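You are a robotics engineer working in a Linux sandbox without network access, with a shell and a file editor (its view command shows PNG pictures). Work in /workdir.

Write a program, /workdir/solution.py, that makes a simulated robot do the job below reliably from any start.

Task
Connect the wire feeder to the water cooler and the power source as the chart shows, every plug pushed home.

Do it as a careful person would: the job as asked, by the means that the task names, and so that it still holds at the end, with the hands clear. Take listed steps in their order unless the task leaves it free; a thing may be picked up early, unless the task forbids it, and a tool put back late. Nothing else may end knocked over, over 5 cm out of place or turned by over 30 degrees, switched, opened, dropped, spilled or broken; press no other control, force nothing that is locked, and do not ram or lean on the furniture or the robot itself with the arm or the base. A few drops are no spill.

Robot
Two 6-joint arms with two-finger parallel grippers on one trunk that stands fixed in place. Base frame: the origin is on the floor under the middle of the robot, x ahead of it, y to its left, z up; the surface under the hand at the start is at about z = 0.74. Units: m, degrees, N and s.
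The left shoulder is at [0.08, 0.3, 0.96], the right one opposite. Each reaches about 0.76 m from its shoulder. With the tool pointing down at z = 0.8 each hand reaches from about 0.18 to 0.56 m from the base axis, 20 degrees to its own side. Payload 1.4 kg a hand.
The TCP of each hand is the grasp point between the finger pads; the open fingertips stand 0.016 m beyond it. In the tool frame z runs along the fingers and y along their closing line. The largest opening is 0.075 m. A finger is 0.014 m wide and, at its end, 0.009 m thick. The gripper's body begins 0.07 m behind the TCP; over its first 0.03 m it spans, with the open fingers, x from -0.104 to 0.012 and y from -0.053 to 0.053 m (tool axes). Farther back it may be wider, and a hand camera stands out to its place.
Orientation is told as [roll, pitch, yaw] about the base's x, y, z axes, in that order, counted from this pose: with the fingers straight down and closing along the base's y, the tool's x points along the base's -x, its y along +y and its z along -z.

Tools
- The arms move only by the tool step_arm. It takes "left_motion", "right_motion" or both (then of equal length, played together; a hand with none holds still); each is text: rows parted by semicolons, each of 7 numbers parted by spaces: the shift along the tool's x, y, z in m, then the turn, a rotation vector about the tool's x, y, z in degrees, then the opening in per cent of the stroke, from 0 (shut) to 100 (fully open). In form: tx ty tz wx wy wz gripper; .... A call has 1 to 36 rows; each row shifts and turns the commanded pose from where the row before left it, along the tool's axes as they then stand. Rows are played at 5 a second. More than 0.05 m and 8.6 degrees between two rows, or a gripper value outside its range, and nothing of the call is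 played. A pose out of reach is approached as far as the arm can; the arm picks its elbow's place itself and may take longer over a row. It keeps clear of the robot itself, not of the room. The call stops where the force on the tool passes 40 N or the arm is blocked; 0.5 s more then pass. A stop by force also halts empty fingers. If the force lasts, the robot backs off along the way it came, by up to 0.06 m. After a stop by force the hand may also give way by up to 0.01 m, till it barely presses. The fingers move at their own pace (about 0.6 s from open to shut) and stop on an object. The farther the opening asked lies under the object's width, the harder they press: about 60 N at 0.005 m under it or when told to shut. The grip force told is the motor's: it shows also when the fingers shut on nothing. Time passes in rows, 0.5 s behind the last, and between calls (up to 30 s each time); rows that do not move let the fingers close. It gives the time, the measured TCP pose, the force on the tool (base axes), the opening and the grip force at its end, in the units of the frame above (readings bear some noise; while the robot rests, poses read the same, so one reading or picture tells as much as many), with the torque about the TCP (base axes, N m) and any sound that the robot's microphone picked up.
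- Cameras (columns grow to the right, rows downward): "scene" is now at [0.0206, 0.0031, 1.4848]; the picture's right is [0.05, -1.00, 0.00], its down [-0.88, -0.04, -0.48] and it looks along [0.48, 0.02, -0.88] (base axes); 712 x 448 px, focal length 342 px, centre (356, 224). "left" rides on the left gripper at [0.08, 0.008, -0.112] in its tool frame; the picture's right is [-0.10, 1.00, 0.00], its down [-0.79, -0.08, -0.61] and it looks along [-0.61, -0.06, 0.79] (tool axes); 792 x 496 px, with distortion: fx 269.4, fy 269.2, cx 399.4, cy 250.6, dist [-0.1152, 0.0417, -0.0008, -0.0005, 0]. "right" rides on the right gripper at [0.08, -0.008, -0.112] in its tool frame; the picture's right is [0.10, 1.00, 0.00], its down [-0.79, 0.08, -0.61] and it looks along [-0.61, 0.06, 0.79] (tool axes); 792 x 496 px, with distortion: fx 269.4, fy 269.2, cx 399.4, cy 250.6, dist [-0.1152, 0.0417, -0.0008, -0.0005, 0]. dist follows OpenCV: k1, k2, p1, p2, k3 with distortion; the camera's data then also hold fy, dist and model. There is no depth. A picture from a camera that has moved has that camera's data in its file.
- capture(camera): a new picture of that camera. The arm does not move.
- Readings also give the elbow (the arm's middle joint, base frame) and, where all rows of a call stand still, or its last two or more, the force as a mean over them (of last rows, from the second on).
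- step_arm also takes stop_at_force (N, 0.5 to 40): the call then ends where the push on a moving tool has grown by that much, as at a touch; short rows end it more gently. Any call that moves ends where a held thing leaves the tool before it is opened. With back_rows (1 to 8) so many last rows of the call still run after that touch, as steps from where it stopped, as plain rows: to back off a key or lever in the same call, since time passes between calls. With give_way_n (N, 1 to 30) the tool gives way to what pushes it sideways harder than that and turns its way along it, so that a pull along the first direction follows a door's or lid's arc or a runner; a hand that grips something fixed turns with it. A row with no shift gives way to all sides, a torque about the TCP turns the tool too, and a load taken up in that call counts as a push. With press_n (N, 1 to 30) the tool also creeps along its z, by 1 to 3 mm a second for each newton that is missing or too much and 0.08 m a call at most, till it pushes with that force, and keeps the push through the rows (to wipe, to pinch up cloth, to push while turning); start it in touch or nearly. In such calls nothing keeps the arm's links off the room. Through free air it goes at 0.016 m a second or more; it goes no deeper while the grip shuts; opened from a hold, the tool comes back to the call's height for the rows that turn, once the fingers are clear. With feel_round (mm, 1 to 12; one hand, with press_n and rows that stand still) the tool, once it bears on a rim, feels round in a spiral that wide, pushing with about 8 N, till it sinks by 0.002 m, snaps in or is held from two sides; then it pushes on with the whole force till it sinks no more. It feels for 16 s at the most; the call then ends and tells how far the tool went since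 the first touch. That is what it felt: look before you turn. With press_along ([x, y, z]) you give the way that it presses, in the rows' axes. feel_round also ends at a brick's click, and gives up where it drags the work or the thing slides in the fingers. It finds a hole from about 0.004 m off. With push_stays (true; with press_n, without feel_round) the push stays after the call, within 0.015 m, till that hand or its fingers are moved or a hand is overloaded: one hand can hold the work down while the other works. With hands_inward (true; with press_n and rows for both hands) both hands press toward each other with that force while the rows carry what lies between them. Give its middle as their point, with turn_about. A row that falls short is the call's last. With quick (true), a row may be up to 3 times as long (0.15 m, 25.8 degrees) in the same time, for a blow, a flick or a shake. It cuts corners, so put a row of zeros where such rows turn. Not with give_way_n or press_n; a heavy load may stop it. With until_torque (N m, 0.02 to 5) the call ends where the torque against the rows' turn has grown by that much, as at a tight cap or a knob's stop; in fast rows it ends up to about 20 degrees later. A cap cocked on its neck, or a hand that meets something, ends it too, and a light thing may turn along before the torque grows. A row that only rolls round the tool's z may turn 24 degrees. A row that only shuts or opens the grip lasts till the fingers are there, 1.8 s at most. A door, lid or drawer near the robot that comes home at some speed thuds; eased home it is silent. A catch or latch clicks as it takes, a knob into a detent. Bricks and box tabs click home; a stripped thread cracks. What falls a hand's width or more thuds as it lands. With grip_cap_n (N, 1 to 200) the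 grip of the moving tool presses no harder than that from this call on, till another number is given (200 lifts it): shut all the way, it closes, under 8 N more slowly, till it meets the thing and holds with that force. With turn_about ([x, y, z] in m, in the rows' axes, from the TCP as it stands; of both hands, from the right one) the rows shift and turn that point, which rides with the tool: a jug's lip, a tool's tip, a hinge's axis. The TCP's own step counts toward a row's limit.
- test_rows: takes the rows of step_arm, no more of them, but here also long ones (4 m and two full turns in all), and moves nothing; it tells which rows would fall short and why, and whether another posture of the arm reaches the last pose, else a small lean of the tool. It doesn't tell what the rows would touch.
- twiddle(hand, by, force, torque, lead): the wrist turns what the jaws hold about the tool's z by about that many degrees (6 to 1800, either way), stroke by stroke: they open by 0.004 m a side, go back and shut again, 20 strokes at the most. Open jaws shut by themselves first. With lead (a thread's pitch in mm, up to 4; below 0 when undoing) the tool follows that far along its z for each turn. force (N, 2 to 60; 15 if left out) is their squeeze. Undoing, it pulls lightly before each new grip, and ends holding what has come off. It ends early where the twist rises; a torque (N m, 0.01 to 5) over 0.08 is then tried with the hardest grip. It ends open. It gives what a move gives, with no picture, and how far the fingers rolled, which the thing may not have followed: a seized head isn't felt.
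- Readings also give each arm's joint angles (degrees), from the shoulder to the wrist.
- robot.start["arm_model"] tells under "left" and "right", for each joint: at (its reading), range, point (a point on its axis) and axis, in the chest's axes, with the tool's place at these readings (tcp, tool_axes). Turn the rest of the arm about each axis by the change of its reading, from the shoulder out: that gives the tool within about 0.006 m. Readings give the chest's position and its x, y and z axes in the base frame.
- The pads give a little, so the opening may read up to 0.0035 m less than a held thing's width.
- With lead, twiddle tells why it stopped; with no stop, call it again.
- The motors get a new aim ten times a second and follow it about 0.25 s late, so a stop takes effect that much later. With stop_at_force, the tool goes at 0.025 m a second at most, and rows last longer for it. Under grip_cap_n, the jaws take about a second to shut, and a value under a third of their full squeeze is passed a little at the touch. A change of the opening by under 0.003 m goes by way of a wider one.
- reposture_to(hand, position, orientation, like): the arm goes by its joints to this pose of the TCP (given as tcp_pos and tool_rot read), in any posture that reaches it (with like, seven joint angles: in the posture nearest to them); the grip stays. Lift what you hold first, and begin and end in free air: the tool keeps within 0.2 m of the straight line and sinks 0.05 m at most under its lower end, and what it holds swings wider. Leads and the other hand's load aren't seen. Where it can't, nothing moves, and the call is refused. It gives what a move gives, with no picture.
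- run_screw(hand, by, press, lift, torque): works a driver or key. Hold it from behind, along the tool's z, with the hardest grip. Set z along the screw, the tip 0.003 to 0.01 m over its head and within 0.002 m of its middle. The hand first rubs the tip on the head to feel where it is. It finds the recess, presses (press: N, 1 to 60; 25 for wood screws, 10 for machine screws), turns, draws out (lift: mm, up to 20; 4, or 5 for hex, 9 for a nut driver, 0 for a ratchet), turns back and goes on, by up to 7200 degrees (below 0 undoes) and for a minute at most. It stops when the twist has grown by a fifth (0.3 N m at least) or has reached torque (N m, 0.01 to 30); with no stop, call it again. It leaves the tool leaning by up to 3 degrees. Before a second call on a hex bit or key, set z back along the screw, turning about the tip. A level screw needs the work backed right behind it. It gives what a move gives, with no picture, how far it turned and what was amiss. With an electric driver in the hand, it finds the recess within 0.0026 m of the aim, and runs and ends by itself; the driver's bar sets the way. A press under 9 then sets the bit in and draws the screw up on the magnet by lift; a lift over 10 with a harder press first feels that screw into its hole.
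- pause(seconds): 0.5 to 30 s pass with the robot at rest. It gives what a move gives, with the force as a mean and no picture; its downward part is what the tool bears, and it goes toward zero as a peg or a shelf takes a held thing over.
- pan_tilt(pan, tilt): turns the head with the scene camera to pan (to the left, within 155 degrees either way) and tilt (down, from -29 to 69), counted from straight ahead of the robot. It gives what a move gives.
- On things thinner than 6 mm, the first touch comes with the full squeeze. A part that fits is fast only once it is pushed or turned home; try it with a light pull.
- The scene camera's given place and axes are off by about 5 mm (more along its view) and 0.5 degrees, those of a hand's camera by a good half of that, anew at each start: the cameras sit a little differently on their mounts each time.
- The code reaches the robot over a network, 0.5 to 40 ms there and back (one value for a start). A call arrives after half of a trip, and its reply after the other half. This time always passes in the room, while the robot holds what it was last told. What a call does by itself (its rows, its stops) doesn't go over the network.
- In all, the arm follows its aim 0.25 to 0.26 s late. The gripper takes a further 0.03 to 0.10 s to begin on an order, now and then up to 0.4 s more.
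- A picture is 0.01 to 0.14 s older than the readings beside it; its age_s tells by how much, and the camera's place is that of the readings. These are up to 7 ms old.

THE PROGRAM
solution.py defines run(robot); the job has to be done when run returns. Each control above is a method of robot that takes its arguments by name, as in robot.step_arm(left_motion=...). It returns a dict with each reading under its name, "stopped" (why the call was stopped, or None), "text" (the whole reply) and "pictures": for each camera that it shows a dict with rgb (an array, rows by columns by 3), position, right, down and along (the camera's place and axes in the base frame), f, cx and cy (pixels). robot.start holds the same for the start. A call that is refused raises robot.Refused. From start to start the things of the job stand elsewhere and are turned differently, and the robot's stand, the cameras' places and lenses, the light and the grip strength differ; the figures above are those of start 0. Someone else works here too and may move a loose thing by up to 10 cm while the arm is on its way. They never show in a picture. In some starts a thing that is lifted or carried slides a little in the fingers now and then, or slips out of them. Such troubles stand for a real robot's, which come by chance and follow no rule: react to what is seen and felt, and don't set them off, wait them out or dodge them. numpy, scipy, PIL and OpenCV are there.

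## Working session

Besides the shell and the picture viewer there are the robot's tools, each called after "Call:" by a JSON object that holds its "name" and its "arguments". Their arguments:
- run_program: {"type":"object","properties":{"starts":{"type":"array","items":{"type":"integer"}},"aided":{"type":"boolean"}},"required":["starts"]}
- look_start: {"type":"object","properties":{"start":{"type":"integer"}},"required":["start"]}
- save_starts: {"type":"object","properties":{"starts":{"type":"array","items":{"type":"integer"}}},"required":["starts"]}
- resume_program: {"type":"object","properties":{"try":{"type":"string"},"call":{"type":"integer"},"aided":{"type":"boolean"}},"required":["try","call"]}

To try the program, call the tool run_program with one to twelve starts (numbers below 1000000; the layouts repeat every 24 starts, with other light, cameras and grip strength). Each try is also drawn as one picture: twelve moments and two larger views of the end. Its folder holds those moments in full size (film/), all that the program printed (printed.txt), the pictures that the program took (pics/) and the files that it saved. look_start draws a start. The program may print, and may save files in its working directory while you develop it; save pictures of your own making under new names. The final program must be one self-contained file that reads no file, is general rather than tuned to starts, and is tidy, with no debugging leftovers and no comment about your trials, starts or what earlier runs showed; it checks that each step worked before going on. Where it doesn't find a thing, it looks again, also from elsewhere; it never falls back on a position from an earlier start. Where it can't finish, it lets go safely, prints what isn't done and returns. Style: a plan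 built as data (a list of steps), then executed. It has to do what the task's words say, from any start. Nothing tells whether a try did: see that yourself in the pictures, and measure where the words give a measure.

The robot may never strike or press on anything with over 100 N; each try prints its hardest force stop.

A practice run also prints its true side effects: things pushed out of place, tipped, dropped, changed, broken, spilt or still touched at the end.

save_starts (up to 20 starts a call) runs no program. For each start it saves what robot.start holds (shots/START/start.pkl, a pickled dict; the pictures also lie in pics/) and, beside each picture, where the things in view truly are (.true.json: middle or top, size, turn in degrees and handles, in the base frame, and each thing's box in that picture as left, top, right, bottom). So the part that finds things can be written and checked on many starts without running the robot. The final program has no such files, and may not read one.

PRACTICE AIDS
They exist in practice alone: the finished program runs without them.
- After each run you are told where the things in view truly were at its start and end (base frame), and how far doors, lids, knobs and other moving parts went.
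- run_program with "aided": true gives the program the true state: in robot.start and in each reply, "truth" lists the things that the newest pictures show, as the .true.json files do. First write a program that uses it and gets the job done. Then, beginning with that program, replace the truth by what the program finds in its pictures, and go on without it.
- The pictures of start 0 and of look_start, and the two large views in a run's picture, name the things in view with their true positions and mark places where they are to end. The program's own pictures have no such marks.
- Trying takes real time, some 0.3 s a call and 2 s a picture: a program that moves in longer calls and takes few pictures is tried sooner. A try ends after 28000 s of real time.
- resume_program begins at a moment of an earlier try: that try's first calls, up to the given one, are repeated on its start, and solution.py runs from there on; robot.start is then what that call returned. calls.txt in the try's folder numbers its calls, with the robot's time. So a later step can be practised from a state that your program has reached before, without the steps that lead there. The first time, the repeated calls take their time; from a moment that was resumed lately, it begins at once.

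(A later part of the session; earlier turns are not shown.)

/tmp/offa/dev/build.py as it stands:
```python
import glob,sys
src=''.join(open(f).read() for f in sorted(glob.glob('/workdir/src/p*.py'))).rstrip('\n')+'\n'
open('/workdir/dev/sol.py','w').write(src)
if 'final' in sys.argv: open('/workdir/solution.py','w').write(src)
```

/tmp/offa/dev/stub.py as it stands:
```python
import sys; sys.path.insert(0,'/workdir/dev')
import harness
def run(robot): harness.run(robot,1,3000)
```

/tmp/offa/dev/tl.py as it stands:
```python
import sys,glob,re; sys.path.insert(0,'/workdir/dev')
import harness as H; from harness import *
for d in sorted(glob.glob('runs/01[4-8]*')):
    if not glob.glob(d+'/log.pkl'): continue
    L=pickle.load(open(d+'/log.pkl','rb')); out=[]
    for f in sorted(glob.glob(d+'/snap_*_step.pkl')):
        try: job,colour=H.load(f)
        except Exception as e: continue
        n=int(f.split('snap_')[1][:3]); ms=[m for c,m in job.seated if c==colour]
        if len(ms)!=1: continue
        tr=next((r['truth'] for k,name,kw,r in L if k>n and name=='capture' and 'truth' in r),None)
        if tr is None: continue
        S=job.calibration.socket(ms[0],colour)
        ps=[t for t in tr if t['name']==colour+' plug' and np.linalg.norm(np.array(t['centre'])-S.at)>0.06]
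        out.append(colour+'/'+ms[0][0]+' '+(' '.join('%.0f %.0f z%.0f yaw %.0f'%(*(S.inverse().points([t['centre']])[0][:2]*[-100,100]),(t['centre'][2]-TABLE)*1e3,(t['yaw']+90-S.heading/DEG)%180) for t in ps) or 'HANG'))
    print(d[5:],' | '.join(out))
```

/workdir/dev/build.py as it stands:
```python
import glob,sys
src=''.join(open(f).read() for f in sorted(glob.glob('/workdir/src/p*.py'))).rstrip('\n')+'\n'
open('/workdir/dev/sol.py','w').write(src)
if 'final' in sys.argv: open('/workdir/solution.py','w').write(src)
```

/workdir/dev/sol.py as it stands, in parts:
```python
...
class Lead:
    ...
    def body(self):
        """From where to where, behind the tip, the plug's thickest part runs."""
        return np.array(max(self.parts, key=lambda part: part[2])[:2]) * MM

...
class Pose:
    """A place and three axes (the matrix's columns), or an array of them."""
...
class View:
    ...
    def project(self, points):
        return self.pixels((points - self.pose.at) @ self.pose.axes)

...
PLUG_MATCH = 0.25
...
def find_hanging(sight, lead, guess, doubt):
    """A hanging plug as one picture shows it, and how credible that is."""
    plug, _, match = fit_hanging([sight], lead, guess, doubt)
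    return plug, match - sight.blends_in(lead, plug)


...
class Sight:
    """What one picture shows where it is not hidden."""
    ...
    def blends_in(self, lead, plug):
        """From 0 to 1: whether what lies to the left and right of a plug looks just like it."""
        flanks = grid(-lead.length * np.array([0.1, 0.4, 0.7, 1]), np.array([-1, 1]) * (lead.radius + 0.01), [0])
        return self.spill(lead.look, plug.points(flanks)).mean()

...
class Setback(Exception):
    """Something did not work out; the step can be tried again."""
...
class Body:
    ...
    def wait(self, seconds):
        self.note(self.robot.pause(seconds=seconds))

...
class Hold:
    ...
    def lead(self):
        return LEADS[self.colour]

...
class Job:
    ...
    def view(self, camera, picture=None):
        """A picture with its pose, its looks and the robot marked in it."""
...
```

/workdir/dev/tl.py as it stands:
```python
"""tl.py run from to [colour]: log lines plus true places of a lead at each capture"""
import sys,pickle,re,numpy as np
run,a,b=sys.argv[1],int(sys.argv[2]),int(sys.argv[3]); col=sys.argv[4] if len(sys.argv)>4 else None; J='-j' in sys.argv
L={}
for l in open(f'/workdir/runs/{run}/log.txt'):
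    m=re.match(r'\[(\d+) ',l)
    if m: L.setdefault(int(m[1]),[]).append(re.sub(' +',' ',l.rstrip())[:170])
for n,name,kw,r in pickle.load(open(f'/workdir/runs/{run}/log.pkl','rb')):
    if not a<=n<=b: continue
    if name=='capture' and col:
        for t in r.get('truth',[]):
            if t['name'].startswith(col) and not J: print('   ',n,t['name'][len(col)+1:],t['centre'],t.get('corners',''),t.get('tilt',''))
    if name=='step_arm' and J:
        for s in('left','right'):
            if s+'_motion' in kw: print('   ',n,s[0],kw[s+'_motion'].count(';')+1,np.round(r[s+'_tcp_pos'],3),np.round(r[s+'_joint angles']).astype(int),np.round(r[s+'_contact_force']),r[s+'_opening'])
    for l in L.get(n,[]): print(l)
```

View /workdir/dev/g.png

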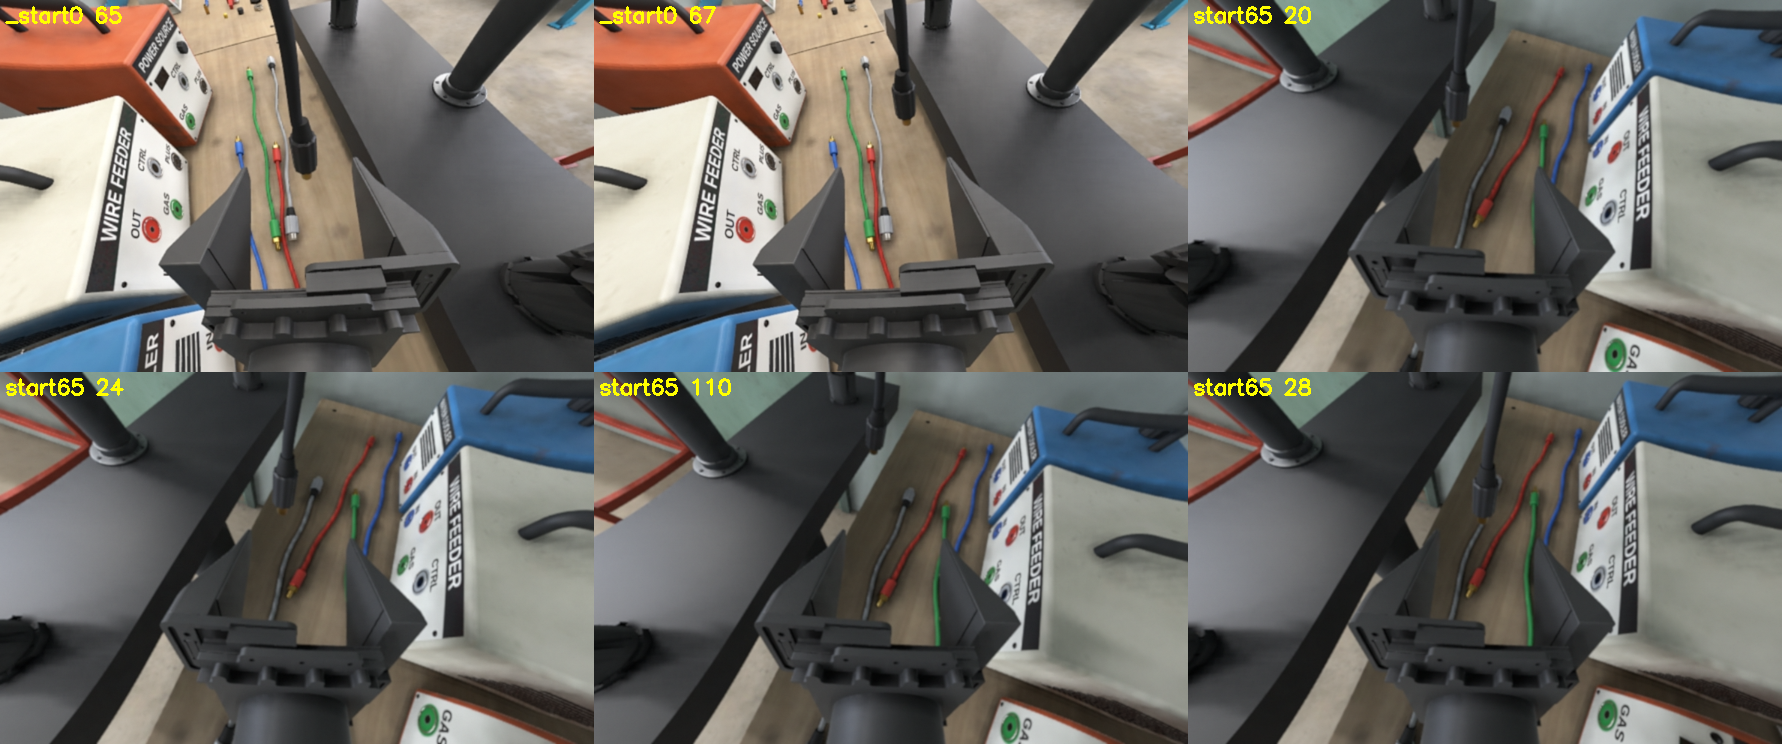

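```bash
cd /workdir; free -m | head -2; python3 - <<'E'
import sys; sys.path.insert(0,'dev'); from ed import Ed
e=Ed('p4')
e.sub("return plug, match - sight.blends_in(lead, plug)\n","return plug, match - sight.blends_in(lead, plug) ** 2\n")
e=Ed('p7')
e.cut('''        last, seen = np.zeros(2), expected''','''    def reach_for_hanging''','''        last, seen, unseen = np.zeros(2), expected, 0
        for _ in range(12):
            sight = Sight(self.view(side))
            plug, match = find_hanging(sight, lead, Pose(seen.at, expected.axes), 0.07)
            if match < 2 * PLUG_MATCH:
                plug, match = max((plug, match), find_hanging(sight, lead, expected, 0.15), key=lambda fit: fit[1])
            if match > PLUG_MATCH:
                seen, pixel = plug, sight.view.project(plug.at - lead.length / 2 * plug.ahead)[0]
                if np.linalg.norm(pixel - last) < 2.5:
                    return seen
                last = pixel
            unseen = 0 if match > PLUG_MATCH else unseen + 1
            if unseen > 2:
                raise Setback("the plug does not hang where it should")
            self.body.wait(1.5)
        raise Setback("the plug keeps swinging")

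''')
E
python3 dev/build.py; cat > solution.py <<'E'
import sys,time; sys.path.insert(0,'/workdir/dev')
import harness,sol
def run(robot):
    t=time.time(); sol.make_plan=lambda:[("get_bearings",)]; harness.judge=lambda j:''
    harness.run(robot,1,600); print(round(t%1000),round(time.time()%1000))
E
for r in 035_start62:166:186 035_start64:365:385 035_start65:226:246; do IFS=: read a b c <<<$r; python3 tl.py $a $b $c | grep fit | sed -E 's/.*moved (\[[^]]*\]).*tilt ([0-9.]+) b.*(T.*)/\1 \2 \3/' | tr '\n' ';' | cut -c1-700; echo; done
```

```text
               total        used        free      shared  buff/cache   available
Mem:            3987         366        3398          13         461        3620
python3.13: can't open file '/workdir/tl.py': [Errno 2] No such file or directory
python3.13: can't open file '/workdir/tl.py': [Errno 2] No such file or directory
python3.13: can't open file '/workdir/tl.py': [Errno 2] No such file or directory
```

Call:
{"name": "run_program", "arguments": {"starts": [12,36,60,18,19,20,21,22,23,2,3,4], "aided": true}}

```text
start 12: the program ran to its end; ended at 26 s after 9 calls; force stops 0; side effects: none; picture: runs/038_start12/film.png
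truly, at the start (base frame, m): blue hose middle [0.272, 0.421, 0.747]; blue plug middle [0.063, 0.555, 0.749], turned 56.0 degrees; blue plug middle [0.479, 0.287, 0.759], turned -133.0 degrees; red hose middle [0.363, 0.307, 0.746]; red plug middle [0.155, 0.442, 0.749], turned 60.0 degrees; red plug middle [0.56, 0.156, 0.749], turned -128.0 degrees; green hose middle [0.558, 0.185, 0.746]; green plug middle [0.399, 0.376, 0.749], turned -140.0 degrees; green plug middle [0.722, -0.002, 0.749], turned 42.0 degrees; grey lead middle [0.372, 0.103, 0.746]; grey plug middle [0.21, 0.295, 0.752], turned -141.0 degrees; grey plug middle [0.547, -0.076, 0.752], turned 45.0 degrees; black lead middle [0.275, 0.185, 0.751]; black plug middle [0.49, 0.037, 0.753], turned -124.0 degrees; water cooler middle [0.356, 0.615, 0.861], turned -44.0 degrees; wire feeder middle [0.538, 0.443, 0.861], turned -45.0 degrees
truly, at the end (base frame, m): blue hose middle [0.272, 0.421, 0.747]; blue plug middle [0.479, 0.287, 0.759], turned -133.0 degrees; red hose middle [0.363, 0.307, 0.746]; red plug middle [0.155, 0.442, 0.749], turned 60.0 degrees; red plug middle [0.56, 0.156, 0.749], turned -128.0 degrees; green hose middle [0.558, 0.185, 0.746]; green plug middle [0.399, 0.376, 0.749], turned -140.0 degrees; green plug middle [0.722, -0.002, 0.749], turned 42.0 degrees; grey lead middle [0.372, 0.103, 0.746]; grey plug middle [0.21, 0.295, 0.752], turned -141.0 degrees; grey plug middle [0.547, -0.076, 0.752], turned 45.0 degrees; black lead middle [0.275, 0.185, 0.751]; black plug middle [0.49, 0.037, 0.753], turned -124.0 degrees; wire feeder middle [0.538, 0.443, 0.861], turned -45.0 degrees
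seated 0 missing  setbacks 0 real 51 cpu 9
27 77

start 36: the program ran to its end; ended at 27 s after 9 calls; force stops 0; side effects: none; picture: runs/038_start36/film.png
truly, at the start (base frame, m): blue hose middle [0.272, 0.421, 0.747]; blue plug middle [0.063, 0.555, 0.749], turned 56.0 degrees; blue plug middle [0.479, 0.287, 0.759], turned -133.0 degrees; red hose middle [0.363, 0.307, 0.746]; red plug middle [0.155, 0.442, 0.749], turned 60.0 degrees; red plug middle [0.56, 0.156, 0.749], turned -128.0 degrees; green hose middle [0.558, 0.185, 0.746]; green plug middle [0.399, 0.376, 0.749], turned -140.0 degrees; green plug middle [0.722, -0.002, 0.749], turned 42.0 degrees; grey lead middle [0.372, 0.103, 0.746]; grey plug middle [0.21, 0.295, 0.752], turned -141.0 degrees; grey plug middle [0.547, -0.076, 0.752], turned 45.0 degrees; black lead middle [0.275, 0.185, 0.751]; black plug middle [0.49, 0.037, 0.753], turned -124.0 degrees; water cooler middle [0.356, 0.615, 0.861], turned -44.0 degrees; wire feeder middle [0.538, 0.443, 0.861], turned -45.0 degrees
truly, at the end (base frame, m): blue hose middle [0.272, 0.421, 0.747]; blue plug middle [0.479, 0.287, 0.759], turned -133.0 degrees; red hose middle [0.363, 0.307, 0.746]; red plug middle [0.155, 0.442, 0.749], turned 60.0 degrees; red plug middle [0.56, 0.156, 0.749], turned -128.0 degrees; green hose middle [0.558, 0.185, 0.746]; green plug middle [0.399, 0.376, 0.749], turned -140.0 degrees; green plug middle [0.722, -0.002, 0.749], turned 42.0 degrees; grey lead middle [0.372, 0.103, 0.746]; grey plug middle [0.21, 0.295, 0.752], turned -141.0 degrees; grey plug middle [0.547, -0.076, 0.752], turned 45.0 degrees; black lead middle [0.275, 0.185, 0.751]; black plug middle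 [0.49, 0.037, 0.753], turned -124.0 degrees; wire feeder middle [0.538, 0.443, 0.861], turned -45.0 degrees
seated 0 missing  setbacks 0 real 54 cpu 10
23 77

start 60: the program ran to its end; ended at 27 s after 9 calls; force stops 0; side effects: none; picture: runs/038_start60/film.png
truly, at the start (base frame, m): blue hose middle [0.272, 0.421, 0.747]; blue plug middle [0.063, 0.555, 0.749], turned 56.0 degrees; blue plug middle [0.479, 0.287, 0.759], turned -133.0 degrees; red hose middle [0.363, 0.307, 0.746]; red plug middle [0.155, 0.442, 0.749], turned 60.0 degrees; red plug middle [0.56, 0.156, 0.749], turned -128.0 degrees; green hose middle [0.558, 0.185, 0.746]; green plug middle [0.399, 0.376, 0.749], turned -140.0 degrees; green plug middle [0.722, -0.002, 0.749], turned 42.0 degrees; grey lead middle [0.372, 0.103, 0.746]; grey plug middle [0.21, 0.295, 0.752], turned -141.0 degrees; grey plug middle [0.547, -0.076, 0.752], turned 45.0 degrees; black lead middle [0.275, 0.185, 0.751]; black plug middle [0.49, 0.037, 0.753], turned -124.0 degrees; wire feeder middle [0.538, 0.443, 0.861], turned -45.0 degrees; water cooler middle [0.356, 0.615, 0.861], turned -44.0 degrees
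truly, at the end (base frame, m): blue hose middle [0.272, 0.421, 0.747]; blue plug middle [0.479, 0.287, 0.759], turned -133.0 degrees; red hose middle [0.363, 0.307, 0.746]; red plug middle [0.155, 0.442, 0.749], turned 60.0 degrees; red plug middle [0.56, 0.156, 0.749], turned -128.0 degrees; green hose middle [0.558, 0.185, 0.746]; green plug middle [0.399, 0.376, 0.749], turned -140.0 degrees; green plug middle [0.722, -0.002, 0.749], turned 42.0 degrees; grey lead middle [0.372, 0.103, 0.746]; grey plug middle [0.21, 0.295, 0.752], turned -141.0 degrees; grey plug middle [0.547, -0.076, 0.752], turned 45.0 degrees; black lead middle [0.275, 0.185, 0.751]; black plug middle [0.49, 0.037, 0.753], turned -124.0 degrees; wire feeder middle [0.538, 0.443, 0.861], turned -45.0 degrees
seated 0 missing  setbacks 0 real 55 cpu 11
73 128

start 18: the program ran to its end; ended at 24 s after 9 calls; force stops 0; side effects: none; picture: runs/038_start18/film.png
truly, at the start (base frame, m): blue hose middle [0.464, 0.143, 0.746]; blue plug middle [0.525, 0.383, 0.749], turned 162.0 degrees; blue plug middle [0.407, -0.098, 0.749], turned -14.0 degrees; red hose middle [0.356, -0.016, 0.746]; red plug middle [0.355, 0.232, 0.749], turned 176.0 degrees; red plug middle [0.357, -0.264, 0.749], turned 179.0 degrees; green hose middle [0.385, -0.148, 0.746]; green plug middle [0.371, 0.1, 0.749], turned 179.0 degrees; green plug middle [0.4, -0.396, 0.749], turned -178.0 degrees; grey lead middle [0.295, -0.125, 0.746]; grey plug middle [0.271, 0.125, 0.752], turned -174.0 degrees; grey plug middle [0.321, -0.374, 0.752], turned 6.0 degrees; black lead middle [0.242, -0.037, 0.748]; black plug middle [0.247, 0.224, 0.753], turned -1.0 degrees; black plug middle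 [0.237, -0.298, 0.753], turned 179.0 degrees; water cooler middle [0.61, 0.2, 0.861], turned -90.0 degrees
truly, at the end (base frame, m): blue hose middle [0.464, 0.143, 0.746]; blue plug middle [0.525, 0.383, 0.749], turned 162.0 degrees; blue plug middle [0.407, -0.098, 0.749], turned -14.0 degrees; red hose middle [0.356, -0.016, 0.746]; red plug middle [0.355, 0.232, 0.749], turned 176.0 degrees; red plug middle [0.357, -0.264, 0.749], turned 179.0 degrees; green hose middle [0.385, -0.148, 0.746]; green plug middle [0.371, 0.1, 0.749], turned 179.0 degrees; green plug middle [0.4, -0.396, 0.749], turned -178.0 degrees; grey lead middle [0.295, -0.125, 0.746]; grey plug middle [0.271, 0.125, 0.752], turned -174.0 degrees; grey plug middle [0.321, -0.374, 0.752], turned 6.0 degrees; black lead middle [0.242, -0.037, 0.748]; black plug middle [0.247, 0.224, 0.753], turned -1.0 degrees; black plug middle [0.237, -0.298, 0.753], turned 179.0 degrees; power source middle [0.624, -0.365, 0.871], turned -94.0 degrees
seated 0 missing  setbacks 0 real 50 cpu 10
26 76

start 19: the program ran to its end; ended at 24 s after 9 calls; force stops 0; side effects: none; picture: runs/038_start19/film.png
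truly, at the start (base frame, m): blue hose middle [0.488, 0.329, 0.746]; blue plug middle [0.538, 0.572, 0.749], turned -12.0 degrees; blue plug middle [0.439, 0.086, 0.749], turned 168.0 degrees; red hose middle [0.342, 0.164, 0.746]; red plug middle [0.329, 0.412, 0.749], turned -180.0 degrees; red plug middle [0.356, -0.083, 0.749], turned -179.0 degrees; green hose middle [0.379, -0.049, 0.746]; green plug middle [0.357, 0.199, 0.749], turned -176.0 degrees; green plug middle [0.4, -0.296, 0.749], turned -179.0 degrees; grey lead middle [0.306, 0.008, 0.746]; grey plug middle [0.284, 0.258, 0.752], turned -174.0 degrees; grey plug middle [0.332, -0.241, 0.752], turned 6.0 degrees; black lead middle [0.246, 0.097, 0.748]; black plug middle [0.261, 0.358, 0.753], turned -4.0 degrees; black plug middle [0.23, -0.164, 0.753], turned 177.0 degrees; power source middle [0.656, -0.194, 0.871], turned -91.0 degrees
truly, at the end (base frame, m): blue hose middle [0.488, 0.329, 0.746]; blue plug middle [0.538, 0.572, 0.749], turned -12.0 degrees; blue plug middle [0.439, 0.086, 0.749], turned 168.0 degrees; red hose middle [0.342, 0.164, 0.746]; red plug middle [0.329, 0.412, 0.749], turned -180.0 degrees; red plug middle [0.356, -0.083, 0.749], turned -179.0 degrees; green hose middle [0.379, -0.049, 0.746]; green plug middle [0.357, 0.199, 0.749], turned -176.0 degrees; green plug middle [0.4, -0.296, 0.749], turned -179.0 degrees; grey lead middle [0.306, 0.008, 0.746]; grey plug middle [0.284, 0.258, 0.752], turned -174.0 degrees; grey plug middle [0.332, -0.241, 0.752], turned 6.0 degrees; black lead middle [0.246, 0.097, 0.748]; black plug middle [0.261, 0.358, 0.753], turned -4.0 degrees; black plug middle [0.23, -0.164, 0.753], turned 177.0 degrees; water cooler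 middle [0.602, 0.343, 0.861], turned -90.0 degrees
seated 0 missing  setbacks 0 real 41 cpu 9
972 12

start 20: the program ran to its end; ended at 24 s after 9 calls; force stops 0; side effects: none; picture: runs/038_start20/film.png
truly, at the start (base frame, m): blue hose middle [0.481, 0.151, 0.746]; blue plug middle [0.501, 0.398, 0.749], turned 175.0 degrees; blue plug middle [0.462, -0.097, 0.749], turned -4.0 degrees; red hose middle [0.35, 0.004, 0.746]; red plug middle [0.346, 0.252, 0.749], turned 178.0 degrees; red plug middle [0.353, -0.244, 0.749], turned 179.0 degrees; green hose middle [0.394, -0.159, 0.746]; green plug middle [0.378, 0.089, 0.749], turned -178.0 degrees; green plug middle [0.411, -0.407, 0.749], turned 180.0 degrees; grey lead middle [0.296, -0.103, 0.746]; grey plug middle [0.279, 0.147, 0.752], turned -176.0 degrees; grey plug middle [0.317, -0.353, 0.752], turned 4.0 degrees; black lead middle [0.234, -0.071, 0.748]; black plug middle [0.232, 0.19, 0.753], turned 0.0 degrees; black plug middle [0.235, -0.332, 0.753], turned -179.0 degrees; water cooler middle [0.607, 0.186, 0.861], turned -88.0 degrees
truly, at the end (base frame, m): blue hose middle [0.481, 0.151, 0.746]; blue plug middle [0.501, 0.398, 0.749], turned 175.0 degrees; blue plug middle [0.462, -0.097, 0.749], turned -4.0 degrees; red hose middle [0.35, 0.004, 0.746]; red plug middle [0.346, 0.252, 0.749], turned 178.0 degrees; red plug middle [0.353, -0.244, 0.749], turned 179.0 degrees; green hose middle [0.394, -0.159, 0.746]; green plug middle [0.378, 0.089, 0.749], turned -178.0 degrees; green plug middle [0.411, -0.407, 0.749], turned 180.0 degrees; grey lead middle [0.296, -0.103, 0.746]; grey plug middle [0.279, 0.147, 0.752], turned -176.0 degrees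; grey plug middle [0.317, -0.353, 0.752], turned 4.0 degrees; black lead middle [0.234, -0.071, 0.748]; black plug middle [0.232, 0.19, 0.753], turned 0.0 degrees; black plug middle [0.235, -0.332, 0.753], turned -179.0 degrees; power source middle [0.635, -0.365, 0.871], turned -102.0 degrees
seated 0 missing  setbacks 0 real 46 cpu 10
65 111

start 21: the program ran to its end; ended at 23 s after 9 calls; force stops 0; side effects: none; picture: runs/038_start21/film.png
truly, at the start (base frame, m): blue hose middle [0.474, 0.052, 0.746]; blue plug middle [0.446, 0.298, 0.749], turned -175.0 degrees; blue plug middle [0.501, -0.195, 0.749], turned 6.0 degrees; red hose middle [0.398, 0.123, 0.746]; red plug middle [0.399, 0.371, 0.749], turned 1.0 degrees; red plug middle [0.4, -0.125, 0.749], turned -178.0 degrees; green hose middle [0.464, -0.22, 0.749]; green plug middle [0.505, 0.023, 0.749], turned 171.0 degrees; green plug middle [0.473, -0.467, 0.749], turned 8.0 degrees; grey lead middle [0.345, -0.191, 0.746]; grey plug middle [0.324, 0.06, 0.752], turned -175.0 degrees; grey plug middle [0.369, -0.441, 0.752], turned 5.0 degrees; black lead middle [0.297, -0.028, 0.748]; black plug middle [0.295, 0.233, 0.753], turned 0.0 degrees; black plug middle [0.299, -0.289, 0.753], turned -179.0 degrees; water cooler middle [0.644, 0.187, 0.861], turned -90.0 degrees
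truly, at the end (base frame, m): blue hose middle [0.474, 0.052, 0.746]; blue plug middle [0.446, 0.298, 0.749], turned -175.0 degrees; blue plug middle [0.501, -0.195, 0.749], turned 6.0 degrees; red hose middle [0.398, 0.123, 0.746]; red plug middle [0.399, 0.371, 0.749], turned 1.0 degrees; red plug middle [0.4, -0.125, 0.749], turned -178.0 degrees; green hose middle [0.464, -0.22, 0.749]; green plug middle [0.505, 0.023, 0.749], turned 171.0 degrees; green plug middle [0.473, -0.467, 0.749], turned 8.0 degrees; grey lead middle [0.345, -0.191, 0.746]; grey plug middle [0.324, 0.06, 0.752], turned -175.0 degrees; grey plug middle [0.369, -0.441, 0.752], turned 5.0 degrees; black lead middle [0.297, -0.028, 0.748]; black plug middle [0.295, 0.233, 0.753], turned 0.0 degrees; black plug middle [0.299, -0.289, 0.753], turned -179.0 degrees
seated 0 missing  setbacks 0 real 41 cpu 9
976 16

start 22: the program ran to its end; ended at 24 s after 9 calls; force stops 0; side effects: none; picture: runs/038_start22/film.png
truly, at the start (base frame, m): blue hose middle [0.388, 0.17, 0.747]; blue plug middle [0.354, 0.416, 0.749], turned -170.0 degrees; blue plug middle [0.407, -0.077, 0.749], turned 0.0 degrees; red hose middle [0.309, 0.022, 0.747]; red plug middle [0.3, 0.27, 0.749], turned -175.0 degrees; red plug middle [0.309, -0.226, 0.749], turned -11.0 degrees; green hose middle [0.322, -0.115, 0.748]; green plug middle [0.365, 0.124, 0.75], turned -48.0 degrees; green plug middle [0.345, -0.36, 0.749], turned -169.0 degrees; grey lead middle [0.232, -0.089, 0.748]; grey plug middle [0.345, 0.134, 0.752], turned -32.0 degrees; grey plug middle [0.164, -0.328, 0.752], turned 174.0 degrees; black lead middle [0.301, 0.11, 0.757]; black plug middle [0.142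, 0.317, 0.753], turned 36.0 degrees; black plug middle [0.448, -0.105, 0.755], turned -145.0 degrees; water cooler middle [0.554, 0.294, 0.861], turned -91.0 degrees
truly, at the end (base frame, m): blue hose middle [0.388, 0.17, 0.747]; blue plug middle [0.354, 0.416, 0.749], turned -170.0 degrees; blue plug middle [0.407, -0.077, 0.749], turned 0.0 degrees; red hose middle [0.309, 0.022, 0.747]; red plug middle [0.3, 0.27, 0.749], turned -175.0 degrees; red plug middle [0.309, -0.226, 0.749], turned -11.0 degrees; green hose middle [0.322, -0.115, 0.748]; green plug middle [0.365, 0.124, 0.75], turned -48.0 degrees; green plug middle [0.345, -0.36, 0.749], turned -169.0 degrees; grey lead middle [0.232, -0.089, 0.748]; grey plug middle [0.345, 0.134, 0.752], turned -32.0 degrees; black lead middle [0.301, 0.11, 0.757]; black plug middle [0.448, -0.105, 0.755], turned -145.0 degrees; water cooler middle [0.554, 0.294, 0.861], turned -91.0 degrees; power source middle [0.592, -0.252, 0.871], turned -94.0 degrees
seated 0 missing  setbacks 0 real 48 cpu 10
74 122

start 23: the program ran to its end; ended at 24 s after 9 calls; force stops 0; side effects: none; picture: runs/038_start23/film.png
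truly, at the start (base frame, m): blue hose middle [0.522, 0.107, 0.746]; blue plug middle [0.564, 0.352, 0.749], turned 170.0 degrees; blue plug middle [0.482, -0.138, 0.749], turned -9.0 degrees; red hose middle [0.396, 0.079, 0.746]; red plug middle [0.425, 0.325, 0.749], turned 168.0 degrees; red plug middle [0.366, -0.168, 0.749], turned 172.0 degrees; green hose middle [0.447, -0.247, 0.746]; green plug middle [0.435, 0.001, 0.749], turned -179.0 degrees; green plug middle [0.459, -0.495, 0.749], turned 179.0 degrees; grey lead middle [0.347, -0.172, 0.746]; grey plug middle [0.344, 0.079, 0.752], turned -179.0 degrees; grey plug middle [0.353, -0.423, 0.752], turned 1.0 degrees; black lead middle [0.309, -0.058, 0.748]; black plug middle [0.318, 0.203, 0.753], turned -2.0 degrees; black plug middle [0.301, -0.319, 0.753], turned 178.0 degrees; water cooler middle [0.66, 0.15, 0.861], turned -90.0 degrees
truly, at the end (base frame, m): blue hose middle [0.522, 0.107, 0.746]; blue plug middle [0.564, 0.352, 0.749], turned 170.0 degrees; blue plug middle [0.482, -0.138, 0.749], turned -9.0 degrees; red hose middle [0.396, 0.079, 0.746]; red plug middle [0.425, 0.325, 0.749], turned 168.0 degrees; red plug middle [0.366, -0.168, 0.749], turned 172.0 degrees; green hose middle [0.447, -0.247, 0.746]; green plug middle [0.435, 0.001, 0.749], turned -179.0 degrees; green plug middle [0.459, -0.495, 0.749], turned 179.0 degrees; grey lead middle [0.347, -0.172, 0.746]; grey plug middle [0.344, 0.079, 0.752], turned -179.0 degrees; grey plug middle [0.353, -0.423, 0.752], turned 1.0 degrees; black lead middle [0.309, -0.058, 0.748]; black plug middle [0.318, 0.203, 0.753], turned -2.0 degrees; black plug middle [0.301, -0.319, 0.753], turned 178.0 degrees
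seated 0 missing  setbacks 0 real 45 cpu 10
23 68

start 2: the program ran to its end; ended at 24 s after 9 calls; force stops 0; side effects: none; picture: runs/038_start2/film.png
truly, at the start (base frame, m): blue hose middle [0.465, 0.042, 0.746]; blue plug middle [0.466, 0.29, 0.749], turned 2.0 degrees; blue plug middle [0.449, -0.205, 0.749], turned 176.0 degrees; red hose middle [0.342, 0.0, 0.746]; red plug middle [0.368, 0.247, 0.749], turned 169.0 degrees; red plug middle [0.316, -0.247, 0.749], turned 172.0 degrees; green hose middle [0.359, -0.273, 0.746]; green plug middle [0.361, -0.025, 0.749], turned 174.0 degrees; green plug middle [0.357, -0.522, 0.749], turned 178.0 degrees; grey lead middle [0.296, -0.244, 0.746]; grey plug middle [0.3, 0.007, 0.752], turned 180.0 degrees; grey plug middle [0.295, -0.495, 0.752], turned 0.0 degrees; black lead middle [0.258, -0.119, 0.748]; black plug middle [0.278, 0.142, 0.753], turned -5.0 degrees; black plug middle [0.238, -0.379, 0.753], turned 176.0 degrees; water cooler middle [0.602, 0.133, 0.861], turned -89.0 degrees
truly, at the end (base frame, m): blue hose middle [0.465, 0.042, 0.746]; blue plug middle [0.466, 0.29, 0.749], turned 2.0 degrees; blue plug middle [0.449, -0.205, 0.749], turned 176.0 degrees; red hose middle [0.342, 0.0, 0.746]; red plug middle [0.368, 0.247, 0.749], turned 169.0 degrees; red plug middle [0.316, -0.247, 0.749], turned 172.0 degrees; green hose middle [0.359, -0.273, 0.746]; green plug middle [0.361, -0.025, 0.749], turned 174.0 degrees; green plug middle [0.357, -0.522, 0.749], turned 178.0 degrees; grey lead middle [0.296, -0.244, 0.746]; grey plug middle [0.3, 0.007, 0.752], turned 180.0 degrees; grey plug middle [0.295, -0.495, 0.752], turned 0.0 degrees; black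 lead middle [0.258, -0.119, 0.748]; black plug middle [0.278, 0.142, 0.753], turned -5.0 degrees; black plug middle [0.238, -0.379, 0.753], turned 176.0 degrees
seated 0 missing  setbacks 0 real 50 cpu 10
70 120

start 3: the program ran to its end; ended at 23 s after 9 calls; force stops 0; side effects: none; picture: runs/038_start3/film.png
truly, at the start (base frame, m): blue hose middle [0.388, 0.061, 0.748]; blue plug middle [0.316, 0.299, 0.75], turned -160.0 degrees; blue plug middle [0.45, -0.179, 0.749], turned 11.0 degrees; red hose middle [0.325, -0.009, 0.748]; red plug middle [0.422, 0.218, 0.749], turned 154.0 degrees; red plug middle [0.258, -0.248, 0.749], turned -13.0 degrees; green hose middle [0.342, 0.223, 0.752]; green plug middle [0.294, 0.467, 0.749], turned -167.0 degrees; green plug middle [0.398, -0.019, 0.749], turned 15.0 degrees; grey lead middle [0.323, -0.006, 0.746]; grey plug middle [0.297, 0.244, 0.752], turned -173.0 degrees; grey plug middle [0.343, -0.256, 0.752], turned 4.0 degrees; black lead middle [0.235, -0.14, 0.748]; black plug middle [0.232, 0.121, 0.753], turned -179.0 degrees; black plug middle [0.238, -0.401, 0.753], turned 1.0 degrees; water cooler middle [0.61, 0.25, 0.861], turned -90.0 degrees
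truly, at the end (base frame, m): blue hose middle [0.388, 0.061, 0.748]; blue plug middle [0.316, 0.299, 0.75], turned -160.0 degrees; blue plug middle [0.45, -0.179, 0.749], turned 11.0 degrees; red hose middle [0.325, -0.009, 0.748]; red plug middle [0.422, 0.218, 0.749], turned 154.0 degrees; red plug middle [0.258, -0.248, 0.749], turned -13.0 degrees; green hose middle [0.342, 0.223, 0.752]; green plug middle [0.294, 0.467, 0.749], turned -167.0 degrees; green plug middle [0.398, -0.019, 0.749], turned 15.0 degrees; grey lead middle [0.323, -0.006, 0.746]; grey plug middle [0.297, 0.244, 0.752], turned -173.0 degrees; grey plug middle [0.343, -0.256, 0.752], turned 4.0 degrees; black lead middle [0.235, -0.14, 0.748]; black plug middle [0.232, 0.121, 0.753], turned -179.0 degrees; black plug middle [0.238, -0.401, 0.753], turned 1.0 degrees; water cooler middle [0.61, 0.25, 0.861], turned -90.0 degrees
seated 0 missing  setbacks 0 real 43 cpu 9
977 20

start 4: the program ran to its end; ended at 24 s after 9 calls; force stops 0; side effects: none; picture: runs/038_start4/film.png
truly, at the start (base frame, m): blue hose middle [0.468, 0.068, 0.75]; blue plug middle [0.424, 0.312, 0.749], turned 7.0 degrees; blue plug middle [0.517, -0.175, 0.749], turned -163.0 degrees; red hose middle [0.386, -0.005, 0.746]; red plug middle [0.367, 0.242, 0.749], turned 0.0 degrees; red plug middle [0.439, -0.246, 0.749], turned -161.0 degrees; green hose middle [0.474, -0.195, 0.746]; green plug middle [0.503, 0.052, 0.749], turned 173.0 degrees; green plug middle [0.458, -0.443, 0.749], turned -2.0 degrees; grey lead middle [0.361, -0.237, 0.746]; grey plug middle [0.343, 0.013, 0.752], turned -176.0 degrees; grey plug middle [0.384, -0.488, 0.752], turned 5.0 degrees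; black lead middle [0.288, -0.149, 0.748]; black plug middle [0.301, 0.112, 0.753], turned -3.0 degrees; black plug middle [0.275, -0.41, 0.753], turned 177.0 degrees; water cooler middle [0.66, 0.2, 0.861], turned -90.0 degrees
truly, at the end (base frame, m): blue hose middle [0.468, 0.068, 0.75]; blue plug middle [0.424, 0.312, 0.749], turned 7.0 degrees; blue plug middle [0.517, -0.175, 0.749], turned -163.0 degrees; red hose middle [0.386, -0.005, 0.746]; red plug middle [0.367, 0.242, 0.749], turned 0.0 degrees; red plug middle [0.439, -0.246, 0.749], turned -161.0 degrees; green hose middle [0.474, -0.195, 0.746]; green plug middle [0.503, 0.052, 0.749], turned 173.0 degrees; green plug middle [0.458, -0.443, 0.749], turned -2.0 degrees; grey lead middle [0.361, -0.237, 0.746]; grey plug middle [0.343, 0.013, 0.752], turned -176.0 degrees; grey plug middle [0.384, -0.488, 0.752], turned 5.0 degrees; black lead middle [0.288, -0.149, 0.748]; black plug middle [0.301, 0.112, 0.753], turned -3.0 degrees; black plug middle [0.275, -0.41, 0.753], turned 177.0 degrees
seated 0 missing  setbacks 0 real 46 cpu 9
974 20
```

```bash
cd /workdir && ls && ls src dev && wc -l src/* && cat dev/stub.py
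```

```text
dev
old
pics
runs
shots
solution.py
src
start0
dev:
__pycache__
a.txt
a1.py
a2.py
a3.py
a4.py
allscene.py
b.txt
ba0.pkl
ba0.py
build.py
c.txt
c1.py
c2.py
c2h.txt
c2s.txt
c3.py
c4.py
cam.py
cases.pkl
chart.png
cov.py
d.txt
d1.py
d2.py
d3.py
d4.py
dbg.py
e1.py
e10.py
e1_013.pkl
e2.pkl
e2.py
e3.py
e3_014_start1.pkl
e3_014_start2.pkl
e3_014_start3.pkl
e3_014_start4.pkl
e4.py
e5.py
e6.py
e7.py
e8.py
e9.py
ed.py
edge.py
en.py
en2.py
f.sh
f0.py
f1.py
f2.py
f3.py
f4.py
fixes1.pkl
fv.py
fw.py
g.png
g1.png
g2.png
ga.pkl
ga.py
gb.py
grid.py
grid0.png
grid1.png
grid2.png
grid3.png
gs.py
h1.py
h2.py
harness.py
hk.py
hk2.py
hv.py
hz.py
ih.py
ih2.py
jl.py
kin.py
l0.py
last.py
lay.py
lg.py
mc.py
mean_left.png
mean_right.png
mont.py
mount.pkl
mp.py
off.py
ov.py
path.py
path2.py
pg.py
pl.py
pu.py
pv.py
r1.py
r2.py
reach.py
rid.py
rims.pkl
rl.py
rs.py
rs2.py
rs3.py
rs4.py
rs5.py
rs6.py
rs7.py
rv.py
sm.py
sol.py
st.py
stub.py
sw.py
t1.py
t2.py
t3.py
t4.py
t5.py
tl.py
tr.py
trk.py
tw.py
views.pkl
w1.py
w2.py
x1.py
x2.py
x2v.py
x3.py
x4.py
x5.py
xl.py
zoom.py

src:
p1_model.py
p2_view.py
p3_calib.py
p4_leads.py
p5_motion.py
p6_holds.py
p7_job.py
   320 src/p1_model.py
   200 src/p2_view.py
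   242 src/p3_calib.py
   328 src/p4_leads.py
   282 src/p5_motion.py
   395 src/p6_holds.py
   637 src/p7_job.py
  2404 total
import sys; sys.path.insert(0,'/workdir/dev')
import harness
def run(robot): harness.run(robot,1,2700)
```

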